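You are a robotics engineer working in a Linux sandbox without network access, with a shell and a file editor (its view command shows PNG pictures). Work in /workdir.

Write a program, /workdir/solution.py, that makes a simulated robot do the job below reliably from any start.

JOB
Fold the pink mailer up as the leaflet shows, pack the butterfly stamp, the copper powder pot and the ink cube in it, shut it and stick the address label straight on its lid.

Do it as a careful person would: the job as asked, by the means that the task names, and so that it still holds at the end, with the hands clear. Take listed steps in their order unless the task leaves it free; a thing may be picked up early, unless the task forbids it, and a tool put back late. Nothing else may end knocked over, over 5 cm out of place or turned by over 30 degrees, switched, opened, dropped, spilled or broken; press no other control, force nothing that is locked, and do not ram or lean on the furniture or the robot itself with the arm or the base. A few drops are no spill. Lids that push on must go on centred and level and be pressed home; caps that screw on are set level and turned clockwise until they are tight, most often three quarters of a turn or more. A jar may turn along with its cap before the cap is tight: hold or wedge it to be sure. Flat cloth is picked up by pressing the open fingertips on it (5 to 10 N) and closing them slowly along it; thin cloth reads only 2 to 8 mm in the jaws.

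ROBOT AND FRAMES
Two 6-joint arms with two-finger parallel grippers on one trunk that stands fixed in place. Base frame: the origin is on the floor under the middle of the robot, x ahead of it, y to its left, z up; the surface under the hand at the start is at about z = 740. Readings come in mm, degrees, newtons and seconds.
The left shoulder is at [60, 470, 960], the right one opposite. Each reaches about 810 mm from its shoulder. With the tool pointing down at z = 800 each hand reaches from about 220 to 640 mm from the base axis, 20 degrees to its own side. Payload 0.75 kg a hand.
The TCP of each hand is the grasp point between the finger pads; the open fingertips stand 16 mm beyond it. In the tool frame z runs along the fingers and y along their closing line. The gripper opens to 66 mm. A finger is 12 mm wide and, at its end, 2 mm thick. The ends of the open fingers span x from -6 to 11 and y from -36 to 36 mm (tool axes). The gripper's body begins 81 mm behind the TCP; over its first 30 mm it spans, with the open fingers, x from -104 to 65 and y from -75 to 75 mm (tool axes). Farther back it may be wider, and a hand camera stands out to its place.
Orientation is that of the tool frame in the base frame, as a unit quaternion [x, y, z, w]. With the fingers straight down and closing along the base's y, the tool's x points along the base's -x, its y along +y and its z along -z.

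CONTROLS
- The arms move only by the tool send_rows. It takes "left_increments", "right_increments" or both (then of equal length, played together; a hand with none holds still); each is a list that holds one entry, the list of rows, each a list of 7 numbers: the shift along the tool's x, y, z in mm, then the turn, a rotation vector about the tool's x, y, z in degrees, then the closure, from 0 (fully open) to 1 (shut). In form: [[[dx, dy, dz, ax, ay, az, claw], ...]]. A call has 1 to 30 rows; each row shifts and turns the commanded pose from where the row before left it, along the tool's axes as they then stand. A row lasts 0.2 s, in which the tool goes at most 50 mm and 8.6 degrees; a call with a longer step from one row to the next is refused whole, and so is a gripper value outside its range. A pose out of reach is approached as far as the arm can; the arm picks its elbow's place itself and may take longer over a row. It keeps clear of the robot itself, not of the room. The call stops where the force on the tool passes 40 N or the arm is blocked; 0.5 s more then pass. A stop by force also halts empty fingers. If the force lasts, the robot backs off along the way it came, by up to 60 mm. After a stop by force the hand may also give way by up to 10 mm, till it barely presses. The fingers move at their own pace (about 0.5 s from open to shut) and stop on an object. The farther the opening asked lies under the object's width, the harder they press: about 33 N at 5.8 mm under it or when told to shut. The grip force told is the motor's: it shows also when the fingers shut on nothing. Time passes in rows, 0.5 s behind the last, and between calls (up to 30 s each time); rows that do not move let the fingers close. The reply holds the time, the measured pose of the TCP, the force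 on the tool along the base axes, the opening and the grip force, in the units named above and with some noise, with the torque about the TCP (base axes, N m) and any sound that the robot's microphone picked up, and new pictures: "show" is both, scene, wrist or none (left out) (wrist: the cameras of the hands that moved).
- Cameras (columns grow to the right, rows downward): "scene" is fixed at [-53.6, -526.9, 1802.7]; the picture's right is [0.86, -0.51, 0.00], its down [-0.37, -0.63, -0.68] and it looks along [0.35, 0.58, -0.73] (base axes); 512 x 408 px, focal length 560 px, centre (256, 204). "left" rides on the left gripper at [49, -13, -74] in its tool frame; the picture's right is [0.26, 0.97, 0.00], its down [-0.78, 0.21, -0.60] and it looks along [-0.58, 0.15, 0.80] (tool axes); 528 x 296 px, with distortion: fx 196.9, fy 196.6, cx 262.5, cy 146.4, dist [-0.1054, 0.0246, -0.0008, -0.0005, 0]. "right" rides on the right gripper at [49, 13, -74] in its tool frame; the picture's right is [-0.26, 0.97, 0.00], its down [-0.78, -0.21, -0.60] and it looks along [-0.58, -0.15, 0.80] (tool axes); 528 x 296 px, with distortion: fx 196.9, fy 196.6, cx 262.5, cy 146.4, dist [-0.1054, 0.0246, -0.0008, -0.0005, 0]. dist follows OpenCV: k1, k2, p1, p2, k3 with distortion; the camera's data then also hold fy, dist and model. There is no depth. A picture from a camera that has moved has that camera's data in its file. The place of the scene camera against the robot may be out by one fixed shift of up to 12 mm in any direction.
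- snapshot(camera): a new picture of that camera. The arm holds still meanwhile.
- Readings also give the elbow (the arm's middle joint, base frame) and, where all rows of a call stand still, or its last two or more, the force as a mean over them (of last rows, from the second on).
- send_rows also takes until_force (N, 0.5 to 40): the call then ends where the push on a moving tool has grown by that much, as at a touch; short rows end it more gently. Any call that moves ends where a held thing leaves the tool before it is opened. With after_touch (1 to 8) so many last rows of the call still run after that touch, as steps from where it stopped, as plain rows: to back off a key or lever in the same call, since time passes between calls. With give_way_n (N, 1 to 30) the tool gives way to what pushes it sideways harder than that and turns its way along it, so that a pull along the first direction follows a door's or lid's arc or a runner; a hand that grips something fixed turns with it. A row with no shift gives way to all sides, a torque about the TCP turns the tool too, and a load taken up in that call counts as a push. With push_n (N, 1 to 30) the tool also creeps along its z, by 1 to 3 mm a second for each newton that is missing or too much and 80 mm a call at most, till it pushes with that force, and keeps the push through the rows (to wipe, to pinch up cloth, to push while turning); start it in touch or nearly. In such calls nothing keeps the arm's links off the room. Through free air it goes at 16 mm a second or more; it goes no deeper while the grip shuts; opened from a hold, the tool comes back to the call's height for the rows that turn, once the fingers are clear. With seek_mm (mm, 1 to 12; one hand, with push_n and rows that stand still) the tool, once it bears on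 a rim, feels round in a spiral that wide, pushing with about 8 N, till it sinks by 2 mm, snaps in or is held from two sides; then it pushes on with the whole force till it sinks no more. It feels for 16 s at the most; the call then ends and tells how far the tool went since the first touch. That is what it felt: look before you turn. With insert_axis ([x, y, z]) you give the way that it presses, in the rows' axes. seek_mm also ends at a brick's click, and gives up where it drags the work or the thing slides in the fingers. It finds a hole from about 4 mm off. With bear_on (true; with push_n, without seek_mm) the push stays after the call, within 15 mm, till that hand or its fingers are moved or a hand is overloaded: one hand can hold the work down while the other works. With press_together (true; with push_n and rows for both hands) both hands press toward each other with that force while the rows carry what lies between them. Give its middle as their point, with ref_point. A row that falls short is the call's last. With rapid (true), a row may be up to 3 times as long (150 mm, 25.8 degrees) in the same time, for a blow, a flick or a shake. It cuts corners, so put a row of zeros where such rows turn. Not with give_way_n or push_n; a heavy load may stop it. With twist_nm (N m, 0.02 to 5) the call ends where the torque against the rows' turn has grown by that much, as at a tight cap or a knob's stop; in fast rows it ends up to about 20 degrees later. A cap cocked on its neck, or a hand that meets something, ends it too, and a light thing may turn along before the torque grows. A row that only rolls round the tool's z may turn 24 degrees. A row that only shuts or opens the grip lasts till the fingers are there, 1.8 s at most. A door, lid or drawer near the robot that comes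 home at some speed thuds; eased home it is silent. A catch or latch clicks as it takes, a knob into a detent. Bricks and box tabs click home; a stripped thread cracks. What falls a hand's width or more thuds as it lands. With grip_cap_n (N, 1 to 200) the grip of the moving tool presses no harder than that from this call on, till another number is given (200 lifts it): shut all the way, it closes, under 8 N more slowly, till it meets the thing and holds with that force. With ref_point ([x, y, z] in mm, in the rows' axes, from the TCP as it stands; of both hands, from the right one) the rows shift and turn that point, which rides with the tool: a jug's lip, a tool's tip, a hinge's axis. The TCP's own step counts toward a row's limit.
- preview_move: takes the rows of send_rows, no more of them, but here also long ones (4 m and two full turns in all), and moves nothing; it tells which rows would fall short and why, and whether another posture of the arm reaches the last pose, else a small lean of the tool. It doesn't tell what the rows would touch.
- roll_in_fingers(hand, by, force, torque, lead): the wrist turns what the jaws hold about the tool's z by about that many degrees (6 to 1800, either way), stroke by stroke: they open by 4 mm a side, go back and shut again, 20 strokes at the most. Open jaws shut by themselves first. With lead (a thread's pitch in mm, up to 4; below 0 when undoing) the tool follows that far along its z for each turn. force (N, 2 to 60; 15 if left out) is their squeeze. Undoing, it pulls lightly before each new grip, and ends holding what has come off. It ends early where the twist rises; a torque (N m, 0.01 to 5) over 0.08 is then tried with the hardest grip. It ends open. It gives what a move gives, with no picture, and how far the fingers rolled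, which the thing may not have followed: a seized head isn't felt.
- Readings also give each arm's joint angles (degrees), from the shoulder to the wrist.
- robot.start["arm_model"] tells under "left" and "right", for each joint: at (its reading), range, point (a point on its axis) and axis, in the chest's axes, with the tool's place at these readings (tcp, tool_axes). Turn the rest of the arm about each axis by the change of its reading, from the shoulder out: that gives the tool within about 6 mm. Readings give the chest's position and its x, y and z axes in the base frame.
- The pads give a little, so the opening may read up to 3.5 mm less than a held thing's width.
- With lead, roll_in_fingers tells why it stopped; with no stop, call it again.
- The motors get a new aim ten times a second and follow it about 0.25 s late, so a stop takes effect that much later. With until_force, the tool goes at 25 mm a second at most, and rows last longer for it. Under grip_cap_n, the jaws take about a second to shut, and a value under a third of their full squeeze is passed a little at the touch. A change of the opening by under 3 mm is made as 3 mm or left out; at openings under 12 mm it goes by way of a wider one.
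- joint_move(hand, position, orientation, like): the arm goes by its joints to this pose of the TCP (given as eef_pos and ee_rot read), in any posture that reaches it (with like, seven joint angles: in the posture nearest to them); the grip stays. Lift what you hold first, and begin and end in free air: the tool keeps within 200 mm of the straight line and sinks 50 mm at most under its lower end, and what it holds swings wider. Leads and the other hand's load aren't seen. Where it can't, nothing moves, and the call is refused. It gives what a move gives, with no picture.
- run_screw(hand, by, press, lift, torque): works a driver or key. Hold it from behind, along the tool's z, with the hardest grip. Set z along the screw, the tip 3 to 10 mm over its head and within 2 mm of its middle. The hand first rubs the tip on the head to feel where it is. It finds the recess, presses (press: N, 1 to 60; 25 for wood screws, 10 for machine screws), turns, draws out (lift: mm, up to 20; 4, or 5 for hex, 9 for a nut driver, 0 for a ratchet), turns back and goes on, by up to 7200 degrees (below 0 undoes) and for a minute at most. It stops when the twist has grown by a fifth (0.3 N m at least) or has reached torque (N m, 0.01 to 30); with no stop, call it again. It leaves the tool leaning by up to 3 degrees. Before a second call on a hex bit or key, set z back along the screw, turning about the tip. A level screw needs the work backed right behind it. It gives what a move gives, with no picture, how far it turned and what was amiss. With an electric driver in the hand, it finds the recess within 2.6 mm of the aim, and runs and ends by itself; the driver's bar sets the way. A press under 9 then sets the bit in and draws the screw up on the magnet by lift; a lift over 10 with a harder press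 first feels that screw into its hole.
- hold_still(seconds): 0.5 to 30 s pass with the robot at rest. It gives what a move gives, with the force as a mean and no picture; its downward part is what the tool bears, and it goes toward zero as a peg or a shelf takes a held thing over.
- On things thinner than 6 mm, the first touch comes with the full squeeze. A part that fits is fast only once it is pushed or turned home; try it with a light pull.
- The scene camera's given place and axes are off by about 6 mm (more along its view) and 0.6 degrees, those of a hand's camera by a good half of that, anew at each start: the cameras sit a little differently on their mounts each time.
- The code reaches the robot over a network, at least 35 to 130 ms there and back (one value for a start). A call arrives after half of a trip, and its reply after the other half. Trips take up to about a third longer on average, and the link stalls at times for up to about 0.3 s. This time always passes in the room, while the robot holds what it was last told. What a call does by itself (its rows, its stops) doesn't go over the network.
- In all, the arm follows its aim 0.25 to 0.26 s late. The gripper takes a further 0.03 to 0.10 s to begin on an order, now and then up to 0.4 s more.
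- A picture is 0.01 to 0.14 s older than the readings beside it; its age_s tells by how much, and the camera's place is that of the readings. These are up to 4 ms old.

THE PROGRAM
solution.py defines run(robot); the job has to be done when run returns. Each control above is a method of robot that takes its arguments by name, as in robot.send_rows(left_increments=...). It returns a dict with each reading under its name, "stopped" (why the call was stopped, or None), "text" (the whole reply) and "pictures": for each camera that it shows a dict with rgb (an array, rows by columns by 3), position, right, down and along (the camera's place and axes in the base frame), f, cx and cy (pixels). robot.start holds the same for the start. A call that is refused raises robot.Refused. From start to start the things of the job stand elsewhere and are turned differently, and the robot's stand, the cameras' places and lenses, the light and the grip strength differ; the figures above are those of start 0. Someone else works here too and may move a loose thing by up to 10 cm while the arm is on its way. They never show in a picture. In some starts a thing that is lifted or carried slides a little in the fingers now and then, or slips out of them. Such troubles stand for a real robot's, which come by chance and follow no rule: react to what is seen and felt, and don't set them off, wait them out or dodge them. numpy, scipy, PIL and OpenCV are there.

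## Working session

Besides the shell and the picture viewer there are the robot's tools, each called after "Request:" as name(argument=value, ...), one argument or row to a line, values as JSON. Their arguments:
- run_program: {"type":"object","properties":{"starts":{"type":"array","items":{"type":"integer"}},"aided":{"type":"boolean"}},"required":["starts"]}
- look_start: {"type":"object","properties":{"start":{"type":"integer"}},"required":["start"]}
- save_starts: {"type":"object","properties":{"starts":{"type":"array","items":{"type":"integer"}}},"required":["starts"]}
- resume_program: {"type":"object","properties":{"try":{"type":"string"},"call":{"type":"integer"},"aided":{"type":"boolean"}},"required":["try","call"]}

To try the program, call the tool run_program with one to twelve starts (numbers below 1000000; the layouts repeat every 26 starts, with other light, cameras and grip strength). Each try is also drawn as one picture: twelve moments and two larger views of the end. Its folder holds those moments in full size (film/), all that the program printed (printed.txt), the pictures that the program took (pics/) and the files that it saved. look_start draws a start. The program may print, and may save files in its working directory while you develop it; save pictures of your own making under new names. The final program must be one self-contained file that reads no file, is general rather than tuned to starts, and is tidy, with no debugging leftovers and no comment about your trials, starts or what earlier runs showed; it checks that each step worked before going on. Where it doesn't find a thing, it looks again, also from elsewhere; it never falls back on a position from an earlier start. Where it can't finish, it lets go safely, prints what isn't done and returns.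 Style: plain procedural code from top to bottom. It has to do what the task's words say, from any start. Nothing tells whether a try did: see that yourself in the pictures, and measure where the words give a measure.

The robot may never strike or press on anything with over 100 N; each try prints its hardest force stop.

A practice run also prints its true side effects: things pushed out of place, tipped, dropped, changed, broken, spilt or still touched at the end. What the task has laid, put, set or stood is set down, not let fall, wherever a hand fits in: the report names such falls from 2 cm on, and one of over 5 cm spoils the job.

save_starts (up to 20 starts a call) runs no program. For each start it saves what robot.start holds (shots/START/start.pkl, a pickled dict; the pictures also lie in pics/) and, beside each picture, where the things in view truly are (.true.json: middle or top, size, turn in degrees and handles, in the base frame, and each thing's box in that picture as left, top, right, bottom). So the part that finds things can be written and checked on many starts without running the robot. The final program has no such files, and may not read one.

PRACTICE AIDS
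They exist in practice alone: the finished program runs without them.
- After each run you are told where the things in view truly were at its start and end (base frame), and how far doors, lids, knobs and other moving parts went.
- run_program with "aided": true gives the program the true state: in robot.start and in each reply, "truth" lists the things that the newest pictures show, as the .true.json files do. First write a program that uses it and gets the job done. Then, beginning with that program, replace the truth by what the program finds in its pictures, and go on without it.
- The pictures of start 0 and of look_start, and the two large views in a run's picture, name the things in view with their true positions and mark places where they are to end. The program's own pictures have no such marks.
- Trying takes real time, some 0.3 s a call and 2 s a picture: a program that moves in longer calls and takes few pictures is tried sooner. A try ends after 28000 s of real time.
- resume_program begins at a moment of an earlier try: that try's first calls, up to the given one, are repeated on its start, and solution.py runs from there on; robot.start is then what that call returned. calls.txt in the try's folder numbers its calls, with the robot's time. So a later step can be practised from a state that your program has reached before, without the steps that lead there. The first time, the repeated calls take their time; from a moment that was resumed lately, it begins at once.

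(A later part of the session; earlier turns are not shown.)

```bash
cd /workdir && cat src/a_motion.py
```

```text
"""Fold the pink mailer, pack the stamp, the pot and the ink cube, shut the lid and stick the label on.

The mailer's own frame has its origin in the middle of the base, u across the width and v toward the lid.
"""
import re

import cv2
import numpy as np
from scipy.optimize import least_squares
from scipy.spatial import cKDTree
from scipy.spatial.transform import Rotation

HANDS = ('left', 'right')
SIDE = {'left': -1, 'right': 1}
JOINTS = [0, 1, 3, 4, 5, 6]
STIFFNESS = np.array([137, 210, 315, 51, 106, 20]) * 1000.0  # N mm per radian
TABLE = 740.0
CARD = 2.8
TIP = np.array([4.0, 0.0, 16.0])  # between the fingertips, in the tool's frame
UP = np.array([0.0, 0.0, 1.0])
LID = 54.5  # v of the upright lid
LABEL_U = 22.0  # u of the label's middle on the lid
STAMP, POT, CUBE, LABEL, TRAY = 'butterfly stamp', 'copper powder pot', 'ink cube', 'address label', 'tray'
# size, place in the tray (u, v), the hand's pitch and the fingertips' height over the thing's foot
ITEMS = {STAMP: dict(size=np.array([50.0, 40, 24]), goal=(28, 0), pitch=16, grip=8),
         POT: dict(size=np.array([44.0, 44, 36]), goal=(-33, 22), pitch=30, grip=14),
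         CUBE: dict(size=np.array([36.0, 36, 21]), goal=(-33, -22), pitch=10, grip=8)}
# each thing as boxes (middle, half size) about the middle of its top; the tray's are about the middle of its base
SHAPES = {name: [(-item['size'] * UP / 2, item['size'] / 2)] for name, item in ITEMS.items()}
SHAPES[LABEL] = [((0, 40, -38), (58, 53, 38)), ((0, -29, -2), (36, 17, 3))]
SHAPES[TRAY] = [((0, 0, 28), (90, 53, 28)), ((0, 52, 105), (122, 2, 46)), ((0, 52, 178), (73, 2, 27))]
STAGES = ('left', 'right', 'back', 'front', 'right ear', 'left ear', 'right side', 'left side', 'tray')
S = {}  # all that is known of the robot, the mailer and the other things


class Failed(Exception):
    """A move or a step did not work."""


# ---------------------------------------------------------------- geometry and kinematics

def rotv(v):
    a = float(np.sqrt(v[0] * v[0] + v[1] * v[1] + v[2] * v[2]))
    if a < 1e-12:
        return np.eye(3)
    x, y, z = v[0] / a, v[1] / a, v[2] / a
    c, s = np.cos(a), np.sin(a)
    k = 1 - c
    return np.array([[c + x * x * k, x * y * k - z * s, x * z * k + y * s],
                     [x * y * k + z * s, c + y * y * k, y * z * k - x * s],
                     [x * z * k - y * s, y * z * k + x * s, c + z * z * k]])


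def logr(R):
    return Rotation.from_matrix(R).as_rotvec()


def Rz(angle):
    return rotv([0, 0, np.radians(angle)])


def sin(angle):
    return np.sin(np.radians(angle))


def cos(angle):
    return np.cos(np.radians(angle))


def wrap(angle):
    return (angle + 180) % 360 - 180


def heading(azimuth):
    return np.array([cos(azimuth), sin(azimuth), 0])


def square(M):
    U, _, V = np.linalg.svd(np.asarray(M, float))
    return U @ V


def other(h):
    return HANDS[1 - HANDS.index(h)]


def fk(arm, q):
    """Place and axes of the tool, and a point and the direction of each joint's axis."""
    R, t, points, axes = np.eye(3), np.zeros(3), [], []
    for i in range(6):
        p, a = R @ arm['point'][i] + t, R @ arm['axis'][i]
        points.append(p)
        axes.append(a)
        Q = rotv(a * (q[i] - arm['at'][i]))
        R, t = Q @ R, Q @ (t - p) + p
    return R @ arm['tcp'] + t, R @ arm['axes'], np.array(points), np.array(axes)


def ik(arm, p, R, q):
    """Joint angles near q for a pose, and by how much they miss it."""
    q = np.array(q, float)
    for _ in range(60):
        p0, R0, points, axes = fk(arm, q)
        e = np.r_[p - p0, 200 * logr(R @ R0.T)]
        if np.linalg.norm(e) < 0.03:
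            break
        J = np.vstack([np.cross(axes, p0 - points).T, 200 * axes.T])
        d = np.linalg.solve(J.T @ J + 10 * np.eye(6), J.T @ e)
        q = np.clip(q + d * min(1, 0.3 / np.abs(d).max()), arm['range'][:, 0], arm['range'][:, 1])
    return q, np.linalg.norm(e)


def tips_at(arm, p, q):
    """The joint angles q with the first three changed so that the fingertips are at p."""
    q = q.copy()
    for _ in range(5):
        tcp, R, points, axes = fk(arm, q)
        J = np.cross(axes[:3], tcp + R @ TIP - points[:3]).T
        q[:3] += np.linalg.solve(J.T @ J + 100 * np.eye(3), J.T @ (p - tcp - R @ TIP))
    return q


def posture(h, p, R):
    """Joint angles that put the fingertips at p, with the elbow up and the wrist bent down."""
    arm = S[h]
    d = p - 216 * R[:, 2] - arm['point'][1]
    seed = np.array([SIDE[h] * np.arctan2(d[1], d[0]), 0.4, 1.6, 0, 1.0, 0])
    _, R0, _, axes = fk(arm, seed)
    seed[5] = logr(R0.T @ R)[2] * (axes[5] @ R0[:, 2])
    q, miss = ik(dict(arm, range=arm['range'] * [[1], [1], [1], [1], [1], [3]]), p - R @ TIP, R, seed)
    q[5] = np.radians(wrap(np.degrees(q[5])))
    if miss > 1 or q[2] < np.radians(20) or abs(q[5]) > np.radians(171):
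        raise Failed('the %s hand cannot reach %s' % (h, np.round(p)))
    return q


def hand_axes(azimuth, tilt, roll=0.0):
    """Tool leaning by `tilt` from plumb with its tip toward `azimuth`; roll 0 has the camera below the fingers."""
    return Rz(azimuth) @ rotv([0, -np.radians(tilt), 0]) @ np.diag([-1.0, 1, -1]) @ Rz(roll)


def hand_balls(h, width):
    """The hand as balls (x, y, z, radius) in the tool's frame."""
    finger = ((4, 2, 11, 5), (3, 7, -10, 10), (2, 11, -38, 16), (0, 10, -65, 20))
    return np.array([(x, k * (width / 2 + y), z, r) for k in (-1, 1) for x, y, z, r in finger]
                    + [(0, -54, -102, 23), (0, 54, -102, 23), (0, -25, -104, 28), (0, 25, -104, 28),
                       (-78, 0, -112, 30), (-45, 0, -135, 25), (50, 13 * SIDE[h], -80, 16),
                       (30, 13 * SIDE[h], -100, 14), (0, 0, -140, 38), (0, 0, -190, 36)], float)


# ---------------------------------------------------------------- moving the soft arms

def take(reply):
    """Note what a reply tells."""
    S['reply'] = reply
    S['clicked'] = S['clicked'] or 'click' in reply['text']
    for h in HANDS:
        arm = S[h]
        arm['read'] = np.array(reply[h + '_eef_pos']), Rotation.from_quat(reply[h + '_ee_rot']).as_matrix()
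        arm['q'] = ik(arm, *arm['read'], np.radians(np.array(reply[h + '_joint angles'])[JOINTS]))[0]
        arm['width'] = reply[h + '_gripper_width']
    return reply


def setup(robot):
    S.clear()
    S.update(robot=robot, fold=dict.fromkeys(PANELS, 0.0), seen={}, clicked=False, locked=False, carrying=False)
    S['label tilt'] = 45
    chest = np.array([0, 0, 960.0])
    for h in HANDS:
        model = robot.start['arm_model'][h]
        axis = np.array(model['axis'])[JOINTS]
        S[h] = dict(at=np.radians(np.array(model['at'])[JOINTS]), range=np.radians(np.array(model['range'])[JOINTS]),
                    point=np.array(model['point'])[JOINTS] + chest, axis=axis / np.linalg.norm(axis, axis=1)[:, None],
                    tcp=np.array(model['tcp']) + chest, axes=square(np.array(model['tool_axes']).T),
                    zero=np.zeros(6), mount=np.zeros(6), bias=np.zeros(6), way=np.zeros(6), press=0.0, holds=None)
    take(robot.start)
    for h in HANDS:
        S[h].update(cmd=S[h]['read'], aim=S[h]['q'].copy(), opening=min(66.0, S[h]['width']))


def where(h, point=TIP):
    """Where a point of the hand is, and the hand's axes."""
    p, R = fk(S[h], S[h]['q'] + S[h]['zero'])[:2]
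    return p + R @ point, R


def aimed(h):
    """Where the fingertips were sent to, and the hand's axes."""
    p, R = fk(S[h], S[h]['aim'] + S[h]['zero'])[:2]
    return p + R @ TIP, R


def fingertip(R, width, finger):
    """The inner edge of the lower (1) or upper (-1) fingertip in the tool's frame."""
    return TIP - [0, finger * np.sign(R[2, 1]) * width / 2, 0]


def key(p, R, width=None, press=0.0, finger=0):
    """A pose with the opening and the downward force wanted there; p places the middle of the tips or one of them."""
    if finger:
        p = p - R @ (fingertip(R, width, finger) - TIP)
    return np.asarray(p, float), R, width, float(press)


def between(h, keys, step, turn):
    """One key for each row on the way from the hand's aim through the given keys."""
    way, marks = [aimed(h) + (S[h]['opening'], S[h]['press'])], [0.0]
    for p, R, width, press in keys:
        p0, R0, width0, press0 = way[-1]
        way.append((p, R, width0 if width is None else width, press))
        marks.append(marks[-1] + max(np.linalg.norm(p - p0) / step, np.degrees(np.linalg.norm(logr(R0.T @ R))) / turn,
                                     abs(press - press0) / 2.5, 1e-6))
    times = list(np.linspace(0, marks[-1], int(np.ceil(marks[-1])) + 1)[1:])
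    if len(times) > 2 and step > 8:
        times[-1:] = marks[-1] - np.array([0.45, 0.15, 0.04, 0])
    rows = []
    for t in times:
        i = int(np.clip(np.searchsorted(marks, t), 1, len(marks) - 1))
        a, b, f = way[i - 1], way[i], (t - marks[i - 1]) / (marks[i] - marks[i - 1])
        rows.append((a[0] + f * (b[0] - a[0]), a[1] @ rotv(f * logr(a[1].T @ b[1])),
                     a[2] + f * (b[2] - a[2]), a[3] + f * (b[3] - a[3])))
    return rows


def solve(h, keys):
    """Joint readings, opening and press for each of a run of close keys."""
    arm, path = S[h], []
    q = arm['aim'] + arm['zero']
    for p, R, width, press in keys:
        before = q[3]
        q, miss = ik(arm, p - R @ TIP, R, q)
        spin = q[3] - before - np.clip(q[3] - before, -0.15, 0.15)
        if abs(q[4]) < 0.2:  # the wrist is nearly straight: lean a little rather than spin the forearm
            q, miss = tips_at(arm, p, q + [0, 0, 0, -spin, q[4] * (np.cos(spin) - 1), spin]), 0
        if miss > 1 or q[2] < np.radians(20):
            raise Failed('the %s hand cannot reach %s' % (h, np.round(p)))
        path.append((q - arm['zero'], width, press))
    return path


def wind_up(arm, q, press):
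    """How far the joints must be led beyond q for the fingertips to press down with that force."""
    p, R, points, axes = fk(arm, q)
    return np.cross(axes, p + R @ TIP - points) @ (-press * UP) / STIFFNESS


def give(h, force):
    """How far the fingertips must be led beyond a place to push there with that force."""
    p, R, points, axes = fk(S[h], S[h]['aim'])
    J = np.cross(axes, p + R @ TIP - points)
    return J.T @ (J @ force / STIFFNESS)


def friction(arm, q):
    """How far each joint trails its command."""
    p, _, points, _ = fk(arm, q)
    reach = np.linalg.norm((points[4] - points[1])[:2]) + 0.3 * np.linalg.norm((p - points[1])[:2])
    return np.radians([0.19, 0.0015 * reach - 0.02, 0.43, 0.14, 0.24, 0.21])


def commands(h, path):
    """Commanded poses and closures along a path, with the joints' friction and the wanted press fed forward."""
    arm = S[h]
    goals, last = [], arm['aim'] + wind_up(arm, arm['aim'], arm['press'])
    for aim, width, press in path:
        q = aim + wind_up(arm, aim, press)
        arm['way'] = np.clip(arm['way'] + np.degrees(q - last) / 0.05, -1, 1)
        lead = arm['bias'] + arm['way'] * friction(arm, aim)
        claw = float(np.clip(1 - width / 66, 0, 1))
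        if not goals:
            goals.append(fk(arm, last + lead)[:2] + (claw,))
        goals.append(fk(arm, q + lead)[:2] + (claw,))
        arm.update(aim=aim.copy(), opening=width, press=press)
        last = q
    return goals


def rows_to(h, p, R, claw):
    """Rows that take the commanded pose to a goal."""
    p0, R0 = S[h]['cmd']
    turn = logr(R0.T @ R)
    n = int(max(1, np.ceil(np.linalg.norm(p - p0) / 49), np.ceil(np.degrees(np.linalg.norm(turn)) / 8.5)))
    S[h]['cmd'] = (p, R)
    return [np.r_[(R0 @ rotv(turn * i / n)).T @ (p - p0) / n, np.degrees(turn) / n, claw].tolist() for i in range(n)]


def learn(arm, share):
    """Take a share of what the joints fall short of their aim as their bias."""
    error = np.clip(arm['bias'] + share * (arm['aim'] - arm['q']), -0.04, 0.04) - arm['bias']
    arm.update(bias=arm['bias'] + error, aim=arm['aim'] - error)


def send(rows, **options):
    """Send rows for one or both hands and tell why they were stopped, if they were."""
    stopped = take(S['robot'].send_rows(**{h + '_increments': [r] for h, r in rows.items()}, **options))['stopped']
    if stopped:
        for h in HANDS:
            S[h]['cmd'] = S[h]['read']
    return stopped


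def play(paths, free=False, **options):
    """Send equally long paths of one or both hands. A move through free air teaches the joints' bias."""
    before = {h: S[h]['q'].copy() for h in paths}
    goals = {h: commands(h, path) for h, path in paths.items()}
    k, n, stops = 0, max(len(g) for g in goals.values()), 0
    while k < n:
        rows, index = {h: [] for h in paths}, []
        while k < n and len(index) < 25:
            group = {h: rows_to(h, *goals[h][k]) for h in paths}
            m = max(len(g) for g in group.values())
            for h, g in group.items():
                rows[h] += g + [[0.0] * 6 + g[-1][6:]] * (m - len(g))
            index += [k] * m
            k += 1
        stopped = send(rows, **options)
        if stopped:
            row, stops = re.search(r'row (\d+)', stopped), stops + 1
            moving = any(h + ' hand' in stopped for h in paths)
            if not row or stops > 2 or (S['carrying'] if 'left the tool' in stopped else moving):
                for h in paths:
                    S[h].update(aim=S[h]['q'].copy(), way=np.zeros(6), press=0.0)
                raise Failed(stopped)
            for h in set(HANDS) - set(paths):  # the hand that holds the mailer bears down anew
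                if S[h]['press']:
                    glide(h, [key(*aimed(h), None, max(4, S[h]['press'] - 3))])
            k = index[int(row.group(1)) - 1]
    for h in paths:
        arm = S[h]
        if abs(arm['q'][3] - arm['aim'][3]) > 0.3:
            arm['aim'] = ik(arm, *fk(arm, arm['aim'])[:2], arm['q'])[0]
        if free:
            learn(arm, 0.8 * (np.abs(arm['way']) > 0.99) * ((arm['q'] - before[h]) * arm['way'] > np.radians(0.1)))


def glide(h, keys, step=5.0, turn=5.0, free=False):
    """Move on straight lines through keys, by at most `step` mm and `turn` degrees a row."""
    play({h: solve(h, between(h, keys, step, turn))}, free)


def travel(h, goal):
    """Go through free air to a key, the tips on the straight line, the wrist turning by its joints."""
    arm = S[h]
    p, R, width, _ = goal
    q0, q1, p0 = arm['aim'] + arm['zero'], posture(h, p, R), aimed(h)[0]
    n = int(np.ceil(max(np.linalg.norm(p - p0) / 35, np.degrees(np.abs(q1 - q0).max()) / 7, 1)))
    path = []
    for t in np.r_[np.arange(1, n), n - 0.45, n - 0.15, n - 0.04, n] / n:
        q = q0 + t * (q1 - q0)
        line = tips_at(arm, p0 + t * (p - p0), q)
        q = line if np.abs(line - q).max() < 0.6 and line[2] > np.radians(20) else q
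        path.append((q - arm['zero'], arm['opening'] if width is None else width, 0.0))
    play({h: path}, True)


def settle(h, goal):
    """Glide through free air to a key and make up for what the joints fall short."""
    glide(h, [goal], 15, 7, True)
    for _ in range(2):
        if np.linalg.norm(where(h)[0] - goal[0]) > 1.5:
            learn(S[h], 0.5)
            glide(h, [goal], 4, 2, True)


def over(goal, height):
    """The key straight above another, at least at that height over the table."""
    return (np.r_[goal[0][:2], max(TABLE + height, goal[0][2])],) + goal[1:3] + (0.0,)


def in_reach(h, goal):
    """A key drawn toward the shoulder, should it lie beyond the arm's reach."""
    d = goal[0] - 216 * goal[1][:, 2] - S[h]['point'][1]
    return (goal[0] - d * max(0, 1 - 588 / np.linalg.norm(d)),) + goal[1:]


def rise(h, height=110.0):
    here = key(*aimed(h))
    if S[h]['press'] or here[0][2] < TABLE + height - 5:
        glide(h, [here, in_reach(h, over(here, height))], 15, free=True)


def descend(h, goal, height=110.0):
    """Travel at a height to the place above a key and come down on it."""
    rise(h, height)
    travel(h, in_reach(h, over(goal, height)))
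    settle(h, goal)


def grip(h, width, **options):
    play({h: [(S[h]['aim'], width, S[h]['press'])]}, **options)


def let_go(h, width=26, back=60):
    """Open the fingers and draw them back along their length."""
    p, R = aimed(h)
    glide(h, [key(p, R)])
    grip(h, width, grip_cap_n=200)
    S[h]['holds'] = None
    glide(h, [key(p - back * R[:, 2], R)], 15)
```

```bash
cd /workdir && sed -n 1,470p src/c_job.py
```

```text
# ---------------------------------------------------------------- poses about the mailer

def at(u, v, z=0.0):
    """A point given in the mailer's frame, with z counted from the table."""
    return np.r_[S['place'][:2], TABLE] + Rz(S['place'][2]) @ [u, v, z]


def lean(azimuth, tilt, roll=0.0):
    """Hand axes with the azimuth counted from the mailer's u."""
    return hand_axes(S['place'][2] + azimuth, tilt, roll)


def pitched(R, angle):
    """Hand axes turned about the mailer's u, the tips toward the lid."""
    return rotv(np.radians(angle) * heading(S['place'][2])) @ R


def sideways(h, tilt=30, pitch=0, roll=None):
    """Hand axes that lean in from the hand's own side, by default with the camera toward the robot."""
    return pitched(lean(90 + 90 * SIDE[h], tilt, 90 * SIDE[h] if roll is None else roll), pitch)


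def facing(h, tilt=0):
    """Hand axes for work on a side, pitched so that the gripper's motor stays off the upright lid."""
    return sideways(h, tilt, np.interp(tilt, (15, 30), (30, 14)))


def side_arc(h, crease, v, angle, radius, ahead=0.0):
    """Point on the arc of a flap that folds in from the hand's side."""
    return at(SIDE[h] * (crease + radius * cos(angle) - ahead), v, radius * sin(angle))


def front_arc(u, angle, radius, ahead=0.0):
    return at(u, -51.5 - radius * cos(angle) + ahead, radius * sin(angle))


def ear_key(wall, style, width=None, press=0):
    """The left hand's grip on the standing back ear when the back wall is at that angle with the table."""
    offset, roll = {'low ear': (22, 0), 'high ear': (46, 180)}[style]
    p = at(-84.8, 51.5 + 25 * cos(wall) - 18 * sin(wall), 1.4 + 25 * sin(wall) + 18 * cos(wall))
    return key(p, lean(90, wall - offset, roll), width, press)


def under_key(v, z, tilt, width=66):
    """The right hand's lower finger under the front wall."""
    return key(at(22, v, z), lean(105, tilt, -90), width, finger=1)


def sweep_key(h, angle, z=16):
    """Shut fingertips on the circle of a front ear."""
    R = sideways(h, np.interp(angle, (20, 80), (8, 24)), np.interp(angle, (20, 90, 150), (22, 0, -12)))
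    return key(at(SIDE[h] * (84.8 + 33 * cos(angle)), -51.5 + 33 * sin(angle), z), R, 0)


def side_key(h, u, z, tilt, width, finger=-1):
    """The leading (-1) or the trailing (1) finger of the hand that rolls a side wall over."""
    return key(at(SIDE[h] * u, np.interp(z, (12, 28), (-6, -14)), z), facing(h, tilt + 0.3), width, finger=finger)


def wall_key(h, width=None, press=0):
    return key(at(SIDE[h] * 85, -14, 26), facing(h), width, press)


def wing_key(h, angle, radius=30):
    """Fingers that carry a wing of the upright lid round while the rear one stays behind the lid."""
    u, v = 76.8 + radius * cos(angle) + 5 * sin(angle), LID - radius * sin(angle)
    width = max(0, LID + 4 - v)
    return key(at(SIDE[h] * u, v + width / 2, 114), sideways(h, 50 if h == 'left' else 35, roll=180), width)


def tuck_key(angle, radius=36):
    """Shut fingertips on the back of the tuck flap of the upright lid."""
    p = at(0, LID - radius * sin(angle) + 3 * cos(angle), 154.6 + radius * cos(angle) + 4 * sin(angle))
    return key(p, sideways('right', 35, roll=180), 0)


def on_lid(lid, radius):
    """(v, z) of a point on the outside of the lid."""
    return np.array([52.4 - radius * sin(lid) + 1.4 * cos(lid), 54.5 + radius * cos(lid) + 1.4 * sin(lid)])


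def on_tuck(lid, tuck, depth):
    a = lid + tuck
    return np.array([52.4 - 100.1 * sin(lid) - depth * sin(a) + 1.4 * cos(a), 54.5 + 100.1 * cos(lid) + depth * cos(a) + 1.4 * sin(a)])


def lid_key(lid):
    return key(at(0, *on_lid(lid, 86)), sideways('right', np.interp(lid, (0, 60), (35, 15)), np.interp(lid, (0, 70), (0, 28)), 0), 0)


def vee_key(front, back, lead=(0, 0), press=0):
    """The right hand's two fingertips at two points (v, z) in the mailer's middle plane."""
    d = back - front
    v, z = (front + back) / 2 + lead
    return key(at(0, v, z + 1.5), sideways('right', 15, np.degrees(np.arctan2(d[1], d[0])), 0), np.linalg.norm(d), press)


def item_key(name, foot, azimuth, width=None):
    """A grip on a thing whose foot is at that point."""
    size, pitch, height = (ITEMS[name][k] for k in ('size', 'pitch', 'grip'))
    ahead = (size[2] - height) / 2 * sin(pitch) / cos(pitch)
    return key(foot + ahead * heading(azimuth) + height * UP, hand_axes(azimuth, pitch, 180), width)


def packed_key(name, width=None):
    return item_key(name, at(*ITEMS[name]['goal'], CARD), S['place'][2] + 90, width)


def lay_key(angle, radius, width=0, back=0):
    """The right hand with the label's near end, its far end on the lid."""
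    R = lean(90, np.interp(angle, (5, 52), (58, S['label tilt'])), -90)
    return key(at(LABEL_U, 46.5 - radius * cos(angle) - back, 55.5 + radius * sin(angle)), R, width, finger=1 if width else 0)


def drag_keys(middle, swing, reach, z=CARD, press=0):
    """Both hands' tips on the flat blank, on either side of a point."""
    keys = {}
    for h, s in SIDE.items():
        p = np.r_[middle, TABLE + z] + reach * heading(swing - 90 * s)
        tilt = np.interp(np.linalg.norm((p - S[h]['point'][1])[:2]), (420, 700), (10, 36))
        keys[h] = key(p, hand_axes(65 * s, tilt, 90 * s), 0, press)
    return keys


# ---------------------------------------------------------------- room to work

def needs(stage):
    """The most demanding keys of a stage, and the angles at which the card then stands."""
    if stage in HANDS:
        h, o, s = stage, other(stage), SIDE[stage]
        return [(o, key(at(-s * 34, 42), sideways(o, 20), 0)), (h, key(at(s * 142, 74), sideways(h, 8), 66, finger=1)),
                (h, key(at(s * 51, 74), sideways(h, 25), 30, finger=1))], {}
    if stage == 'back':
        return [('left', ear_key(0, 'low ear', 33)), ('right', key(at(55, -22), facing('right', 16), 0))], {}
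    if stage == 'front':
        return [('left', ear_key(82, 'low ear', 0)), ('left', ear_key(18, 'low ear', 33)), ('right', under_key(-106, 10, 26)),
                ('right', under_key(-78, 8, 34)), ('right', key(at(14, -108, 20), sideways('right'), 0)),
                ('left', key(at(-10, 33), sideways('left', 30, 9), 0))], {'back': 30}
    if stage in ('left ear', 'right ear'):
        h = stage.split()[0]
        return [(h, key(at(SIDE[h] * 108, -100, 16), sweep_key(h, 0)[1], 0)), (h, sweep_key(h, 90)), (h, sweep_key(h, 162)),
                (other(h), key(at(0, 0), sideways(other(h), 28), 0))], {'back': 35}
    if stage in ('left side', 'right side'):
        h = stage.split()[0]
        hold = [('left', ear_key(a, 'high ear', 33)) for a in (35, 95)] if h == 'right' else [('right', wall_key('right', 0))]
        work = [side_key(h, u, z, tilt, 66, 1) for u, z, tilt in ((208, 10, 30), (155, 68, 30), (133, 79, 25), (110, 82, 20), (91, 80, 15))]
        work += [side_key(h, 160, 60, 15, 14), side_key(h, 52, 27, 7, 39), wall_key(h, 0)]
        return hold + [(h, k) for k in work], {'back': 35} if h == 'right' else {'back': 90, 'right outer': 90}
    lid = [tuck_key(-35, 42), lid_key(-19), lid_key(80), lay_key(52, 74), lay_key(4, 72, 16, 24)]
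    return ([('left', packed_key(name, 50)) for name in ITEMS] + [(h, wing_key(h, -40, 38)) for h in HANDS]
            + [('left', key(at(-86, 5, 56), sideways('left', 35), 0))] + [('right', k) for k in lid]), {'back': 90, 'left outer': 90, 'right outer': 90}


def gap(P, names):
    """How far points stay from the things of those names."""
    least = np.full(P.shape[:-1], 99.0)
    for name in names:
        top, yaw = (at(0, 0), S['place'][2]) if name == TRAY else S['seen'][name]
        for middle, half in SHAPES[name]:
            Q = np.abs((P - top) @ Rz(yaw) - middle) - half
            least = np.minimum(least, np.linalg.norm(np.maximum(Q, 0), axis=-1) + np.minimum(Q.max(-1), 0))
    return least


def balls_at(h, goal):
    p, R, width, _ = goal
    balls = hand_balls(h, width)
    return p + (balls[:, :3] - TIP) @ R.T, balls[:, 3]


def hand_room(h, goal, names, shifts=np.zeros((1, 3))):
    """For each shift of a key, the least that is left of the arm's reach, the wrist's bend and the gaps to stand and things."""
    P, r = balls_at(h, goal)
    P = P + shifts[:, None]
    x, y, z = (goal[0] - 216 * goal[1][:, 2] + shifts - S[h]['point'][1]).T
    level = np.hypot(x, y)
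    span = np.hypot(level, z)
    slope = np.arctan2(z, level) - np.arccos(np.minimum((span ** 2 - 3450) / (600 * span), 1))
    forearm = np.c_[x / level * np.cos(slope), y / level * np.cos(slope), np.sin(slope)]
    bend = np.degrees(np.arccos(np.minimum(forearm @ goal[1][:, 2], 1)))
    stand = np.hypot(np.maximum(P[..., 0] - 180, 0), np.maximum(P[..., 2] - 833, 0)) - 5
    return np.min([585 - span, bend - 2, (np.minimum(stand, gap(P, names)) - r).min(1)], axis=0)


def card_points(fold, place):
    frames = panel_frames(fold, place)
    return np.vstack([PANEL_EDGE[name][::6] @ R.T + t for name, (R, t) in frames.items()])


def best_shift(keys, card, names, middle):
    """The shift that brings a point of the mailer to where keys and card have most room, and that room."""
    XY = np.mgrid[280:445:5.0, -100:205:5.0].reshape(2, -1).T
    shifts = np.vstack([np.zeros(3), np.c_[XY - middle[:2], np.zeros(len(XY))]])
    room = np.min([hand_room(h, k, names, shifts) for h, k in keys]
                  + [gap(card + f * shifts[:, None], names).min(1) + 8 * (f < 1) for f in (0.5, 1)], axis=0)
    high = np.vstack([balls_at(h, k)[0] + np.outer(balls_at(h, k)[1], [1, 0, 0]) for h, k in keys] + [card])
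    leaflet = S['far'] + 10 - (high[:, 0] - 0.6 * (high[:, 2] - TABLE)).max() - shifts[:, 0]
    support = middle[0] + shifts[:, 0] - min(S['near'] + 100, 365) + 10
    room = np.min([room, leaflet, support], axis=0)
    i = np.argmax(np.minimum(room, 14) - 0.025 * np.linalg.norm(shifts, axis=1) - 2 * shifts.any(1))
    return shifts[i], room[i]


def best_place(stage, names=None):
    """The shift of the mailer that suits a stage, and the room that it leaves."""
    keys, fold = needs(stage)
    return best_shift(keys, card_points(fold, S['place']), S['seen'] if names is None else names, at(0, 0))


def make_room(h, stage):
    """Drag the mailer with the hand that holds it to the place for a stage; by a side wall it is also turned square."""
    turn = wrap(-90 - S['place'][2]) if S[h]['holds'] == 'wall' else 0
    S['place'][2] += turn
    shift = best_place(stage)[0]
    if shift.any() or abs(turn) > 1:
        p, R = aimed(h)
        goal = at(0, 0) + Rz(turn) @ (p - at(0, 0)) + shift
        lag = give(h, 3 * (goal - p) / np.linalg.norm(goal - p))
        glide(h, [key(goal + lag, Rz(turn) @ R, None, 8), key(goal, Rz(turn) @ R, None, 8)], 4, 2)
        S['place'][:2] += shift[:2]


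# ---------------------------------------------------------------- looking and holding

def park(h):
    rise(h, 200)
    travel(h, key([300, -SIDE[h] * 400, 950], hand_axes(SIDE[h] * 20, 0), 66))


def release(h):
    """Let go of the card; a back wall that is held up by its ear is eased back first."""
    if S[h]['holds'] in ('low ear', 'high ear') and S['fold']['back'] > 50 and not S['locked']:
        turn_ear(42, 4)
    if S[h]['holds']:
        let_go(h)


def aside(h):
    """Take a hand to its place beside the mailer, from where its camera sees it."""
    release(h)
    goal = key(at(0, 0, 200) - [80, SIDE[h] * 150, 0], hand_axes(SIDE[h] * 50, 15), 66)
    if np.linalg.norm(aimed(h)[0] - goal[0]) > 40:
        rise(h, 90)
        travel(h, goal)


def look(*creases):
    """Measure the mailer anew, the free hands standing aside; the creases named may have moved far."""
    for h in HANDS:
        if not S[h]['press']:
            aside(h)
    locate(creases)


def pin(h, u, v, R, stage=None, force=18):
    """Hold the base down with the shut fingertips, in place of the other hand, and drag it to the place for a stage."""
    if S[other(h)]['press']:
        aside(other(h))
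    release(h)
    height = 12 + 1.5 * (60 - v) * sin(S['fold']['base'])
    first = max((pitched(R, -a) for a in range(0, 31, 5)), key=lambda Q: min(hand_room(h, key(at(u, v), Q, 0), [])[0], 1))
    descend(h, key(at(u, v, height), first, 0), height + 2 if S[h]['press'] else 110)
    glide(h, [key(at(u, v, CARD), first), key(at(u, v, CARD), first, 0, 8)], 3)
    S['fold']['base'] = 0
    if stage:
        make_room(h, stage)
    glide(h, [key(aimed(h)[0], R, 0, 8), key(aimed(h)[0], R, 0, force)], 3, 3)


def pinch(h, part, goal, press, height=110):
    """Take a part of the card between the fingers and bear down on it."""
    descend(h, goal, height)
    grip(h, 0)
    S[h]['holds'] = part
    if S[h]['width'] < 0.8:
        raise Failed('the %s is not between the %s fingers' % (part, h))
    glide(h, [key(*goal[:2], 0, press)], 3)


def turn_ear(wall, press, pull=0.0):
    """Swing the back wall to an angle with the table by the ear that the left hand holds, pulling toward the front."""
    h = 'left'
    lead = give(h, pull * heading(S['place'][2] - 90))
    keys = [ear_key(a, S[h]['holds'], 0, press) for a in np.linspace(S['fold']['back'] - S['fold']['base'], wall, 6)[1:]]
    glide(h, [(k[0] + lead,) + k[1:] for k in keys], 4, 4)
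    S['fold'].update(back=wall, base=0)


def back_off(h):
    """Open a hand, draw it out along its fingers and lift it."""
    try:
        if S[h]['holds']:
            release(h)
        elif aimed(h)[0][2] < TABLE + 180:
            let_go(h, min(66, S[h]['width'] + 24), 40)
        rise(h, 130)
    except Failed as trouble:
        print('The %s hand did not get clear: %s' % (h, trouble))


def recover():
    """After a trouble: the hand that holds the mailer bears down anew, the other gets clear, and both look."""
    for h in sorted(HANDS, key=lambda h: not S[h]['press']):
        if S[h]['press']:
            glide(h, [key(*aimed(h), None, S[h]['press'])])
        else:
            back_off(h)
    if 'far' in S:
        look(*PANELS)


def attempt(what, act, *args, tries=3):
    """Repeat a step until it reports that it has worked."""
    for _ in range(tries):
        try:
            if act(*args):
                return
        except Failed as trouble:
            print('Trouble while trying to %s: %s' % (what, trouble))
            recover()
    raise Failed('could not ' + what)


# ---------------------------------------------------------------- getting ready

def survey():
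    """Find the blank and the other things, and calibrate both arms on pictures of the blank from many sides."""
    for h in HANDS:
        park(h)
    if not overview():
        return False
    pics, middle = [], at(0, 60)
    for h in HANDS:
        d = middle - S[h]['point'][1]
        azimuth = np.degrees(np.arctan2(d[1], d[0]))
        for back, height, swing, tilt, roll in ((120, 130, -10, 20, 45), (60, 150, 0, 15, 0), (110, 100, 15, 35, -60),
                                                (40, 120, 0, 30, -130), (20, 130, -5, 35, 60), (60, 130, 0, 25, 110)):
            for k in range(30):
                goal = key(middle - (back + 4 * k) * heading(azimuth) + height * UP,
                           hand_axes(azimuth + SIDE[h] * swing, tilt + k, SIDE[h] * roll), 66)
                if np.linalg.norm(goal[0] - 216 * goal[1][:, 2] - S[h]['point'][1]) < 560:
                    break
            travel(h, goal)
            pics.append(view(h))
        park(h)
    if not calibrate(pics):
        return False
    x = card_points({}, S['place'])[:, 0]
    S.update(near=x.min(), far=max(x.max(), 560))
    return all(search(name) for name in list(ITEMS) + [LABEL])


def best_azimuth(name, foot, azimuths):
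    """Of some azimuths, the one from which the left hand best takes or sets down a thing at that place, and its merit."""
    d = foot - S['left']['point'][1]
    rest = [n for n in S['seen'] if n != name] + [TRAY] * S['locked']

    def merit(azimuth):
        aslant = wrap(azimuth - np.degrees(np.arctan2(d[1], d[0])))  # the wrist's roll ends where this is nought
        rooms = [hand_room('left', item_key(name, foot + z * UP, azimuth, 66), rest)[0] for z in (0, 30, 60)]
        return min(*rooms, abs(aslant) - 15, 10) - 0.02 * abs(aslant - 45)

    return max(((azimuth, merit(azimuth)) for azimuth in azimuths), key=lambda option: option[1])


def draw_away(name):
    """Slide a thing away from the tray under a fingertip."""
    h, (top, yaw) = 'left', S['seen'][name]
    R, goal = sideways(h, 40, 0, 0), top + [0, 60, 0]
    descend(h, key(top + 10 * UP, R, 0))
    glide(h, [key(top, R), key(top, R, 0, 5), key(goal, R, 0, 5), key(goal, R)], 3)
    S['seen'][name] = goal, yaw


def pick_up(name):
    """Take a thing from the table with the left hand and tell how it is turned against the hand's azimuth."""
    h = 'left'
    for _ in range(5):
        top, yaw = S['seen'][name]
        azimuth, merit = best_azimuth(name, np.r_[top[:2], TABLE], np.arange(-180, 180, 10) if name == POT else yaw + np.arange(4) * 90)
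        if merit < 0 and S['locked'] and gap(top, [TRAY]) < 95:
            draw_away(name)
            continue
        descend(h, over(item_key(name, np.r_[top[:2], TABLE], azimuth, 66), 62), 100)
        if not spot(name, h):
            if not search(name):
                break
        elif np.linalg.norm(S['seen'][name][0] - top) < 12:
            top, seen_yaw = S['seen'][name]
            azimuth += 0 if name == POT else (seen_yaw - azimuth + 45) % 90 - 45
            goal = item_key(name, np.r_[top[:2], TABLE], azimuth, 66)
            settle(h, over(goal, 45))
            settle(h, goal)
            grip(h, 0, grip_cap_n=20)
            if not 28 < S[h]['width'] < 54:
                raise Failed('the %s is not in the fingers' % name)
            S['carrying'] = True
            return seen_yaw - azimuth
    raise Failed('the %s is not to be found' % name)


def set_down(goal):
    """Lower the thing in the left hand until it stands, let go and lift the hand."""
    h = 'left'
    p, R = goal[:2]
    if S[h]['width'] < 28:
        raise Failed('the thing has slipped out of the fingers')
    settle(h, key(p + 10 * UP, R))
    glide(h, [key(p, R), key(p, R, None, 2)], 3)
    S['carrying'] = False
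    grip(h, S[h]['width'] + 9, grip_cap_n=200)
    rise(h, 75)


def working_area():
    """Balls (centres, radii) that the hands and the card will fill while the mailer is folded."""
    start = S['place'].copy()
    S['place'] = np.r_[at(0, 50)[:2] - [50, 0], -90]
    P, r = [card_points({}, start)], []
    for stage in STAGES:
        shift, room = best_place(stage)
        bare, most = best_place(stage, [LABEL])
        S['place'][:2] += (shift if room > min(most, 9) - 3 else bare)[:2]
        keys, fold = needs(stage)
        P.append(card_points(fold, S['place']))
        r += [balls_at(h, k) for h, k in keys]
    S['place'] = start
    P = np.vstack(P)
    return np.vstack([P] + [b[0] for b in r]), np.concatenate([np.zeros(len(P))] + [b[1] for b in r])


def clear_space():
    """Move the things that lie in the way of the folding farther off."""
    P, r = working_area()
    for name, item in ITEMS.items():
        if (gap(P, [name]) - r).min() > 6:
            continue
        tops = np.array([S['seen'][n][0] for n in ITEMS])
        spots = np.mgrid[S['near'] + 75:S['far'] + 30:10, 100:tops[:, 1].max() + 25:10].reshape(2, -1).T
        rest = tops[[n != name for n in ITEMS], :2]
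        low = P[:, 2] - r < TABLE + 45
        room = np.minimum((np.linalg.norm(spots[:, None] - P[low, :2], axis=2) - r[low]).min(1) - 32,
                          np.linalg.norm(spots[:, None] - rest, axis=2).min(1) - 65)
        foot = np.r_[spots[np.argmax(np.minimum(room, 25) - 0.02 * np.linalg.norm(spots - S['seen'][name][0][:2], axis=1))], TABLE]
        turned = pick_up(name)
        azimuth = best_azimuth(name, foot, np.arange(-180, 180, 10))[0]
        goal = item_key(name, foot, azimuth)
        descend('left', over(goal, 70), 70)
        set_down(goal)
        S['seen'][name] = foot + item['size'] * UP, azimuth + turned
        if not spot(name, 'left'):
            return False
    return True


def turn_blank():
    """Slide the flat blank round under both hands' fingertips until its lid points away from the robot."""
    look()
    yaw = S['place'][2]
    whole = wrap(-90 - yaw)
    if abs(whole) < 5 and np.linalg.norm(best_place('left')[0]) < 30:
        return True
    turn, first, v, reach = whole, -whole, 0, 118  # the fingers stand on the two sides
    if abs(whole) > 40 or min(hand_room(h, k, S['seen'])[0] for h, k in drag_keys(at(0, 0)[:2], first, reach).items()) < 3:
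        turn = np.clip(2 * whole, -60, 60)  # or close together in the middle, where they slip by half
        first, v, reach = -turn / 2, 50, 72
    middle = at(0, v)[:2]

    def turned(angle):
        return np.r_[middle - v * heading(yaw + angle + 90)[:2], yaw + angle]
```

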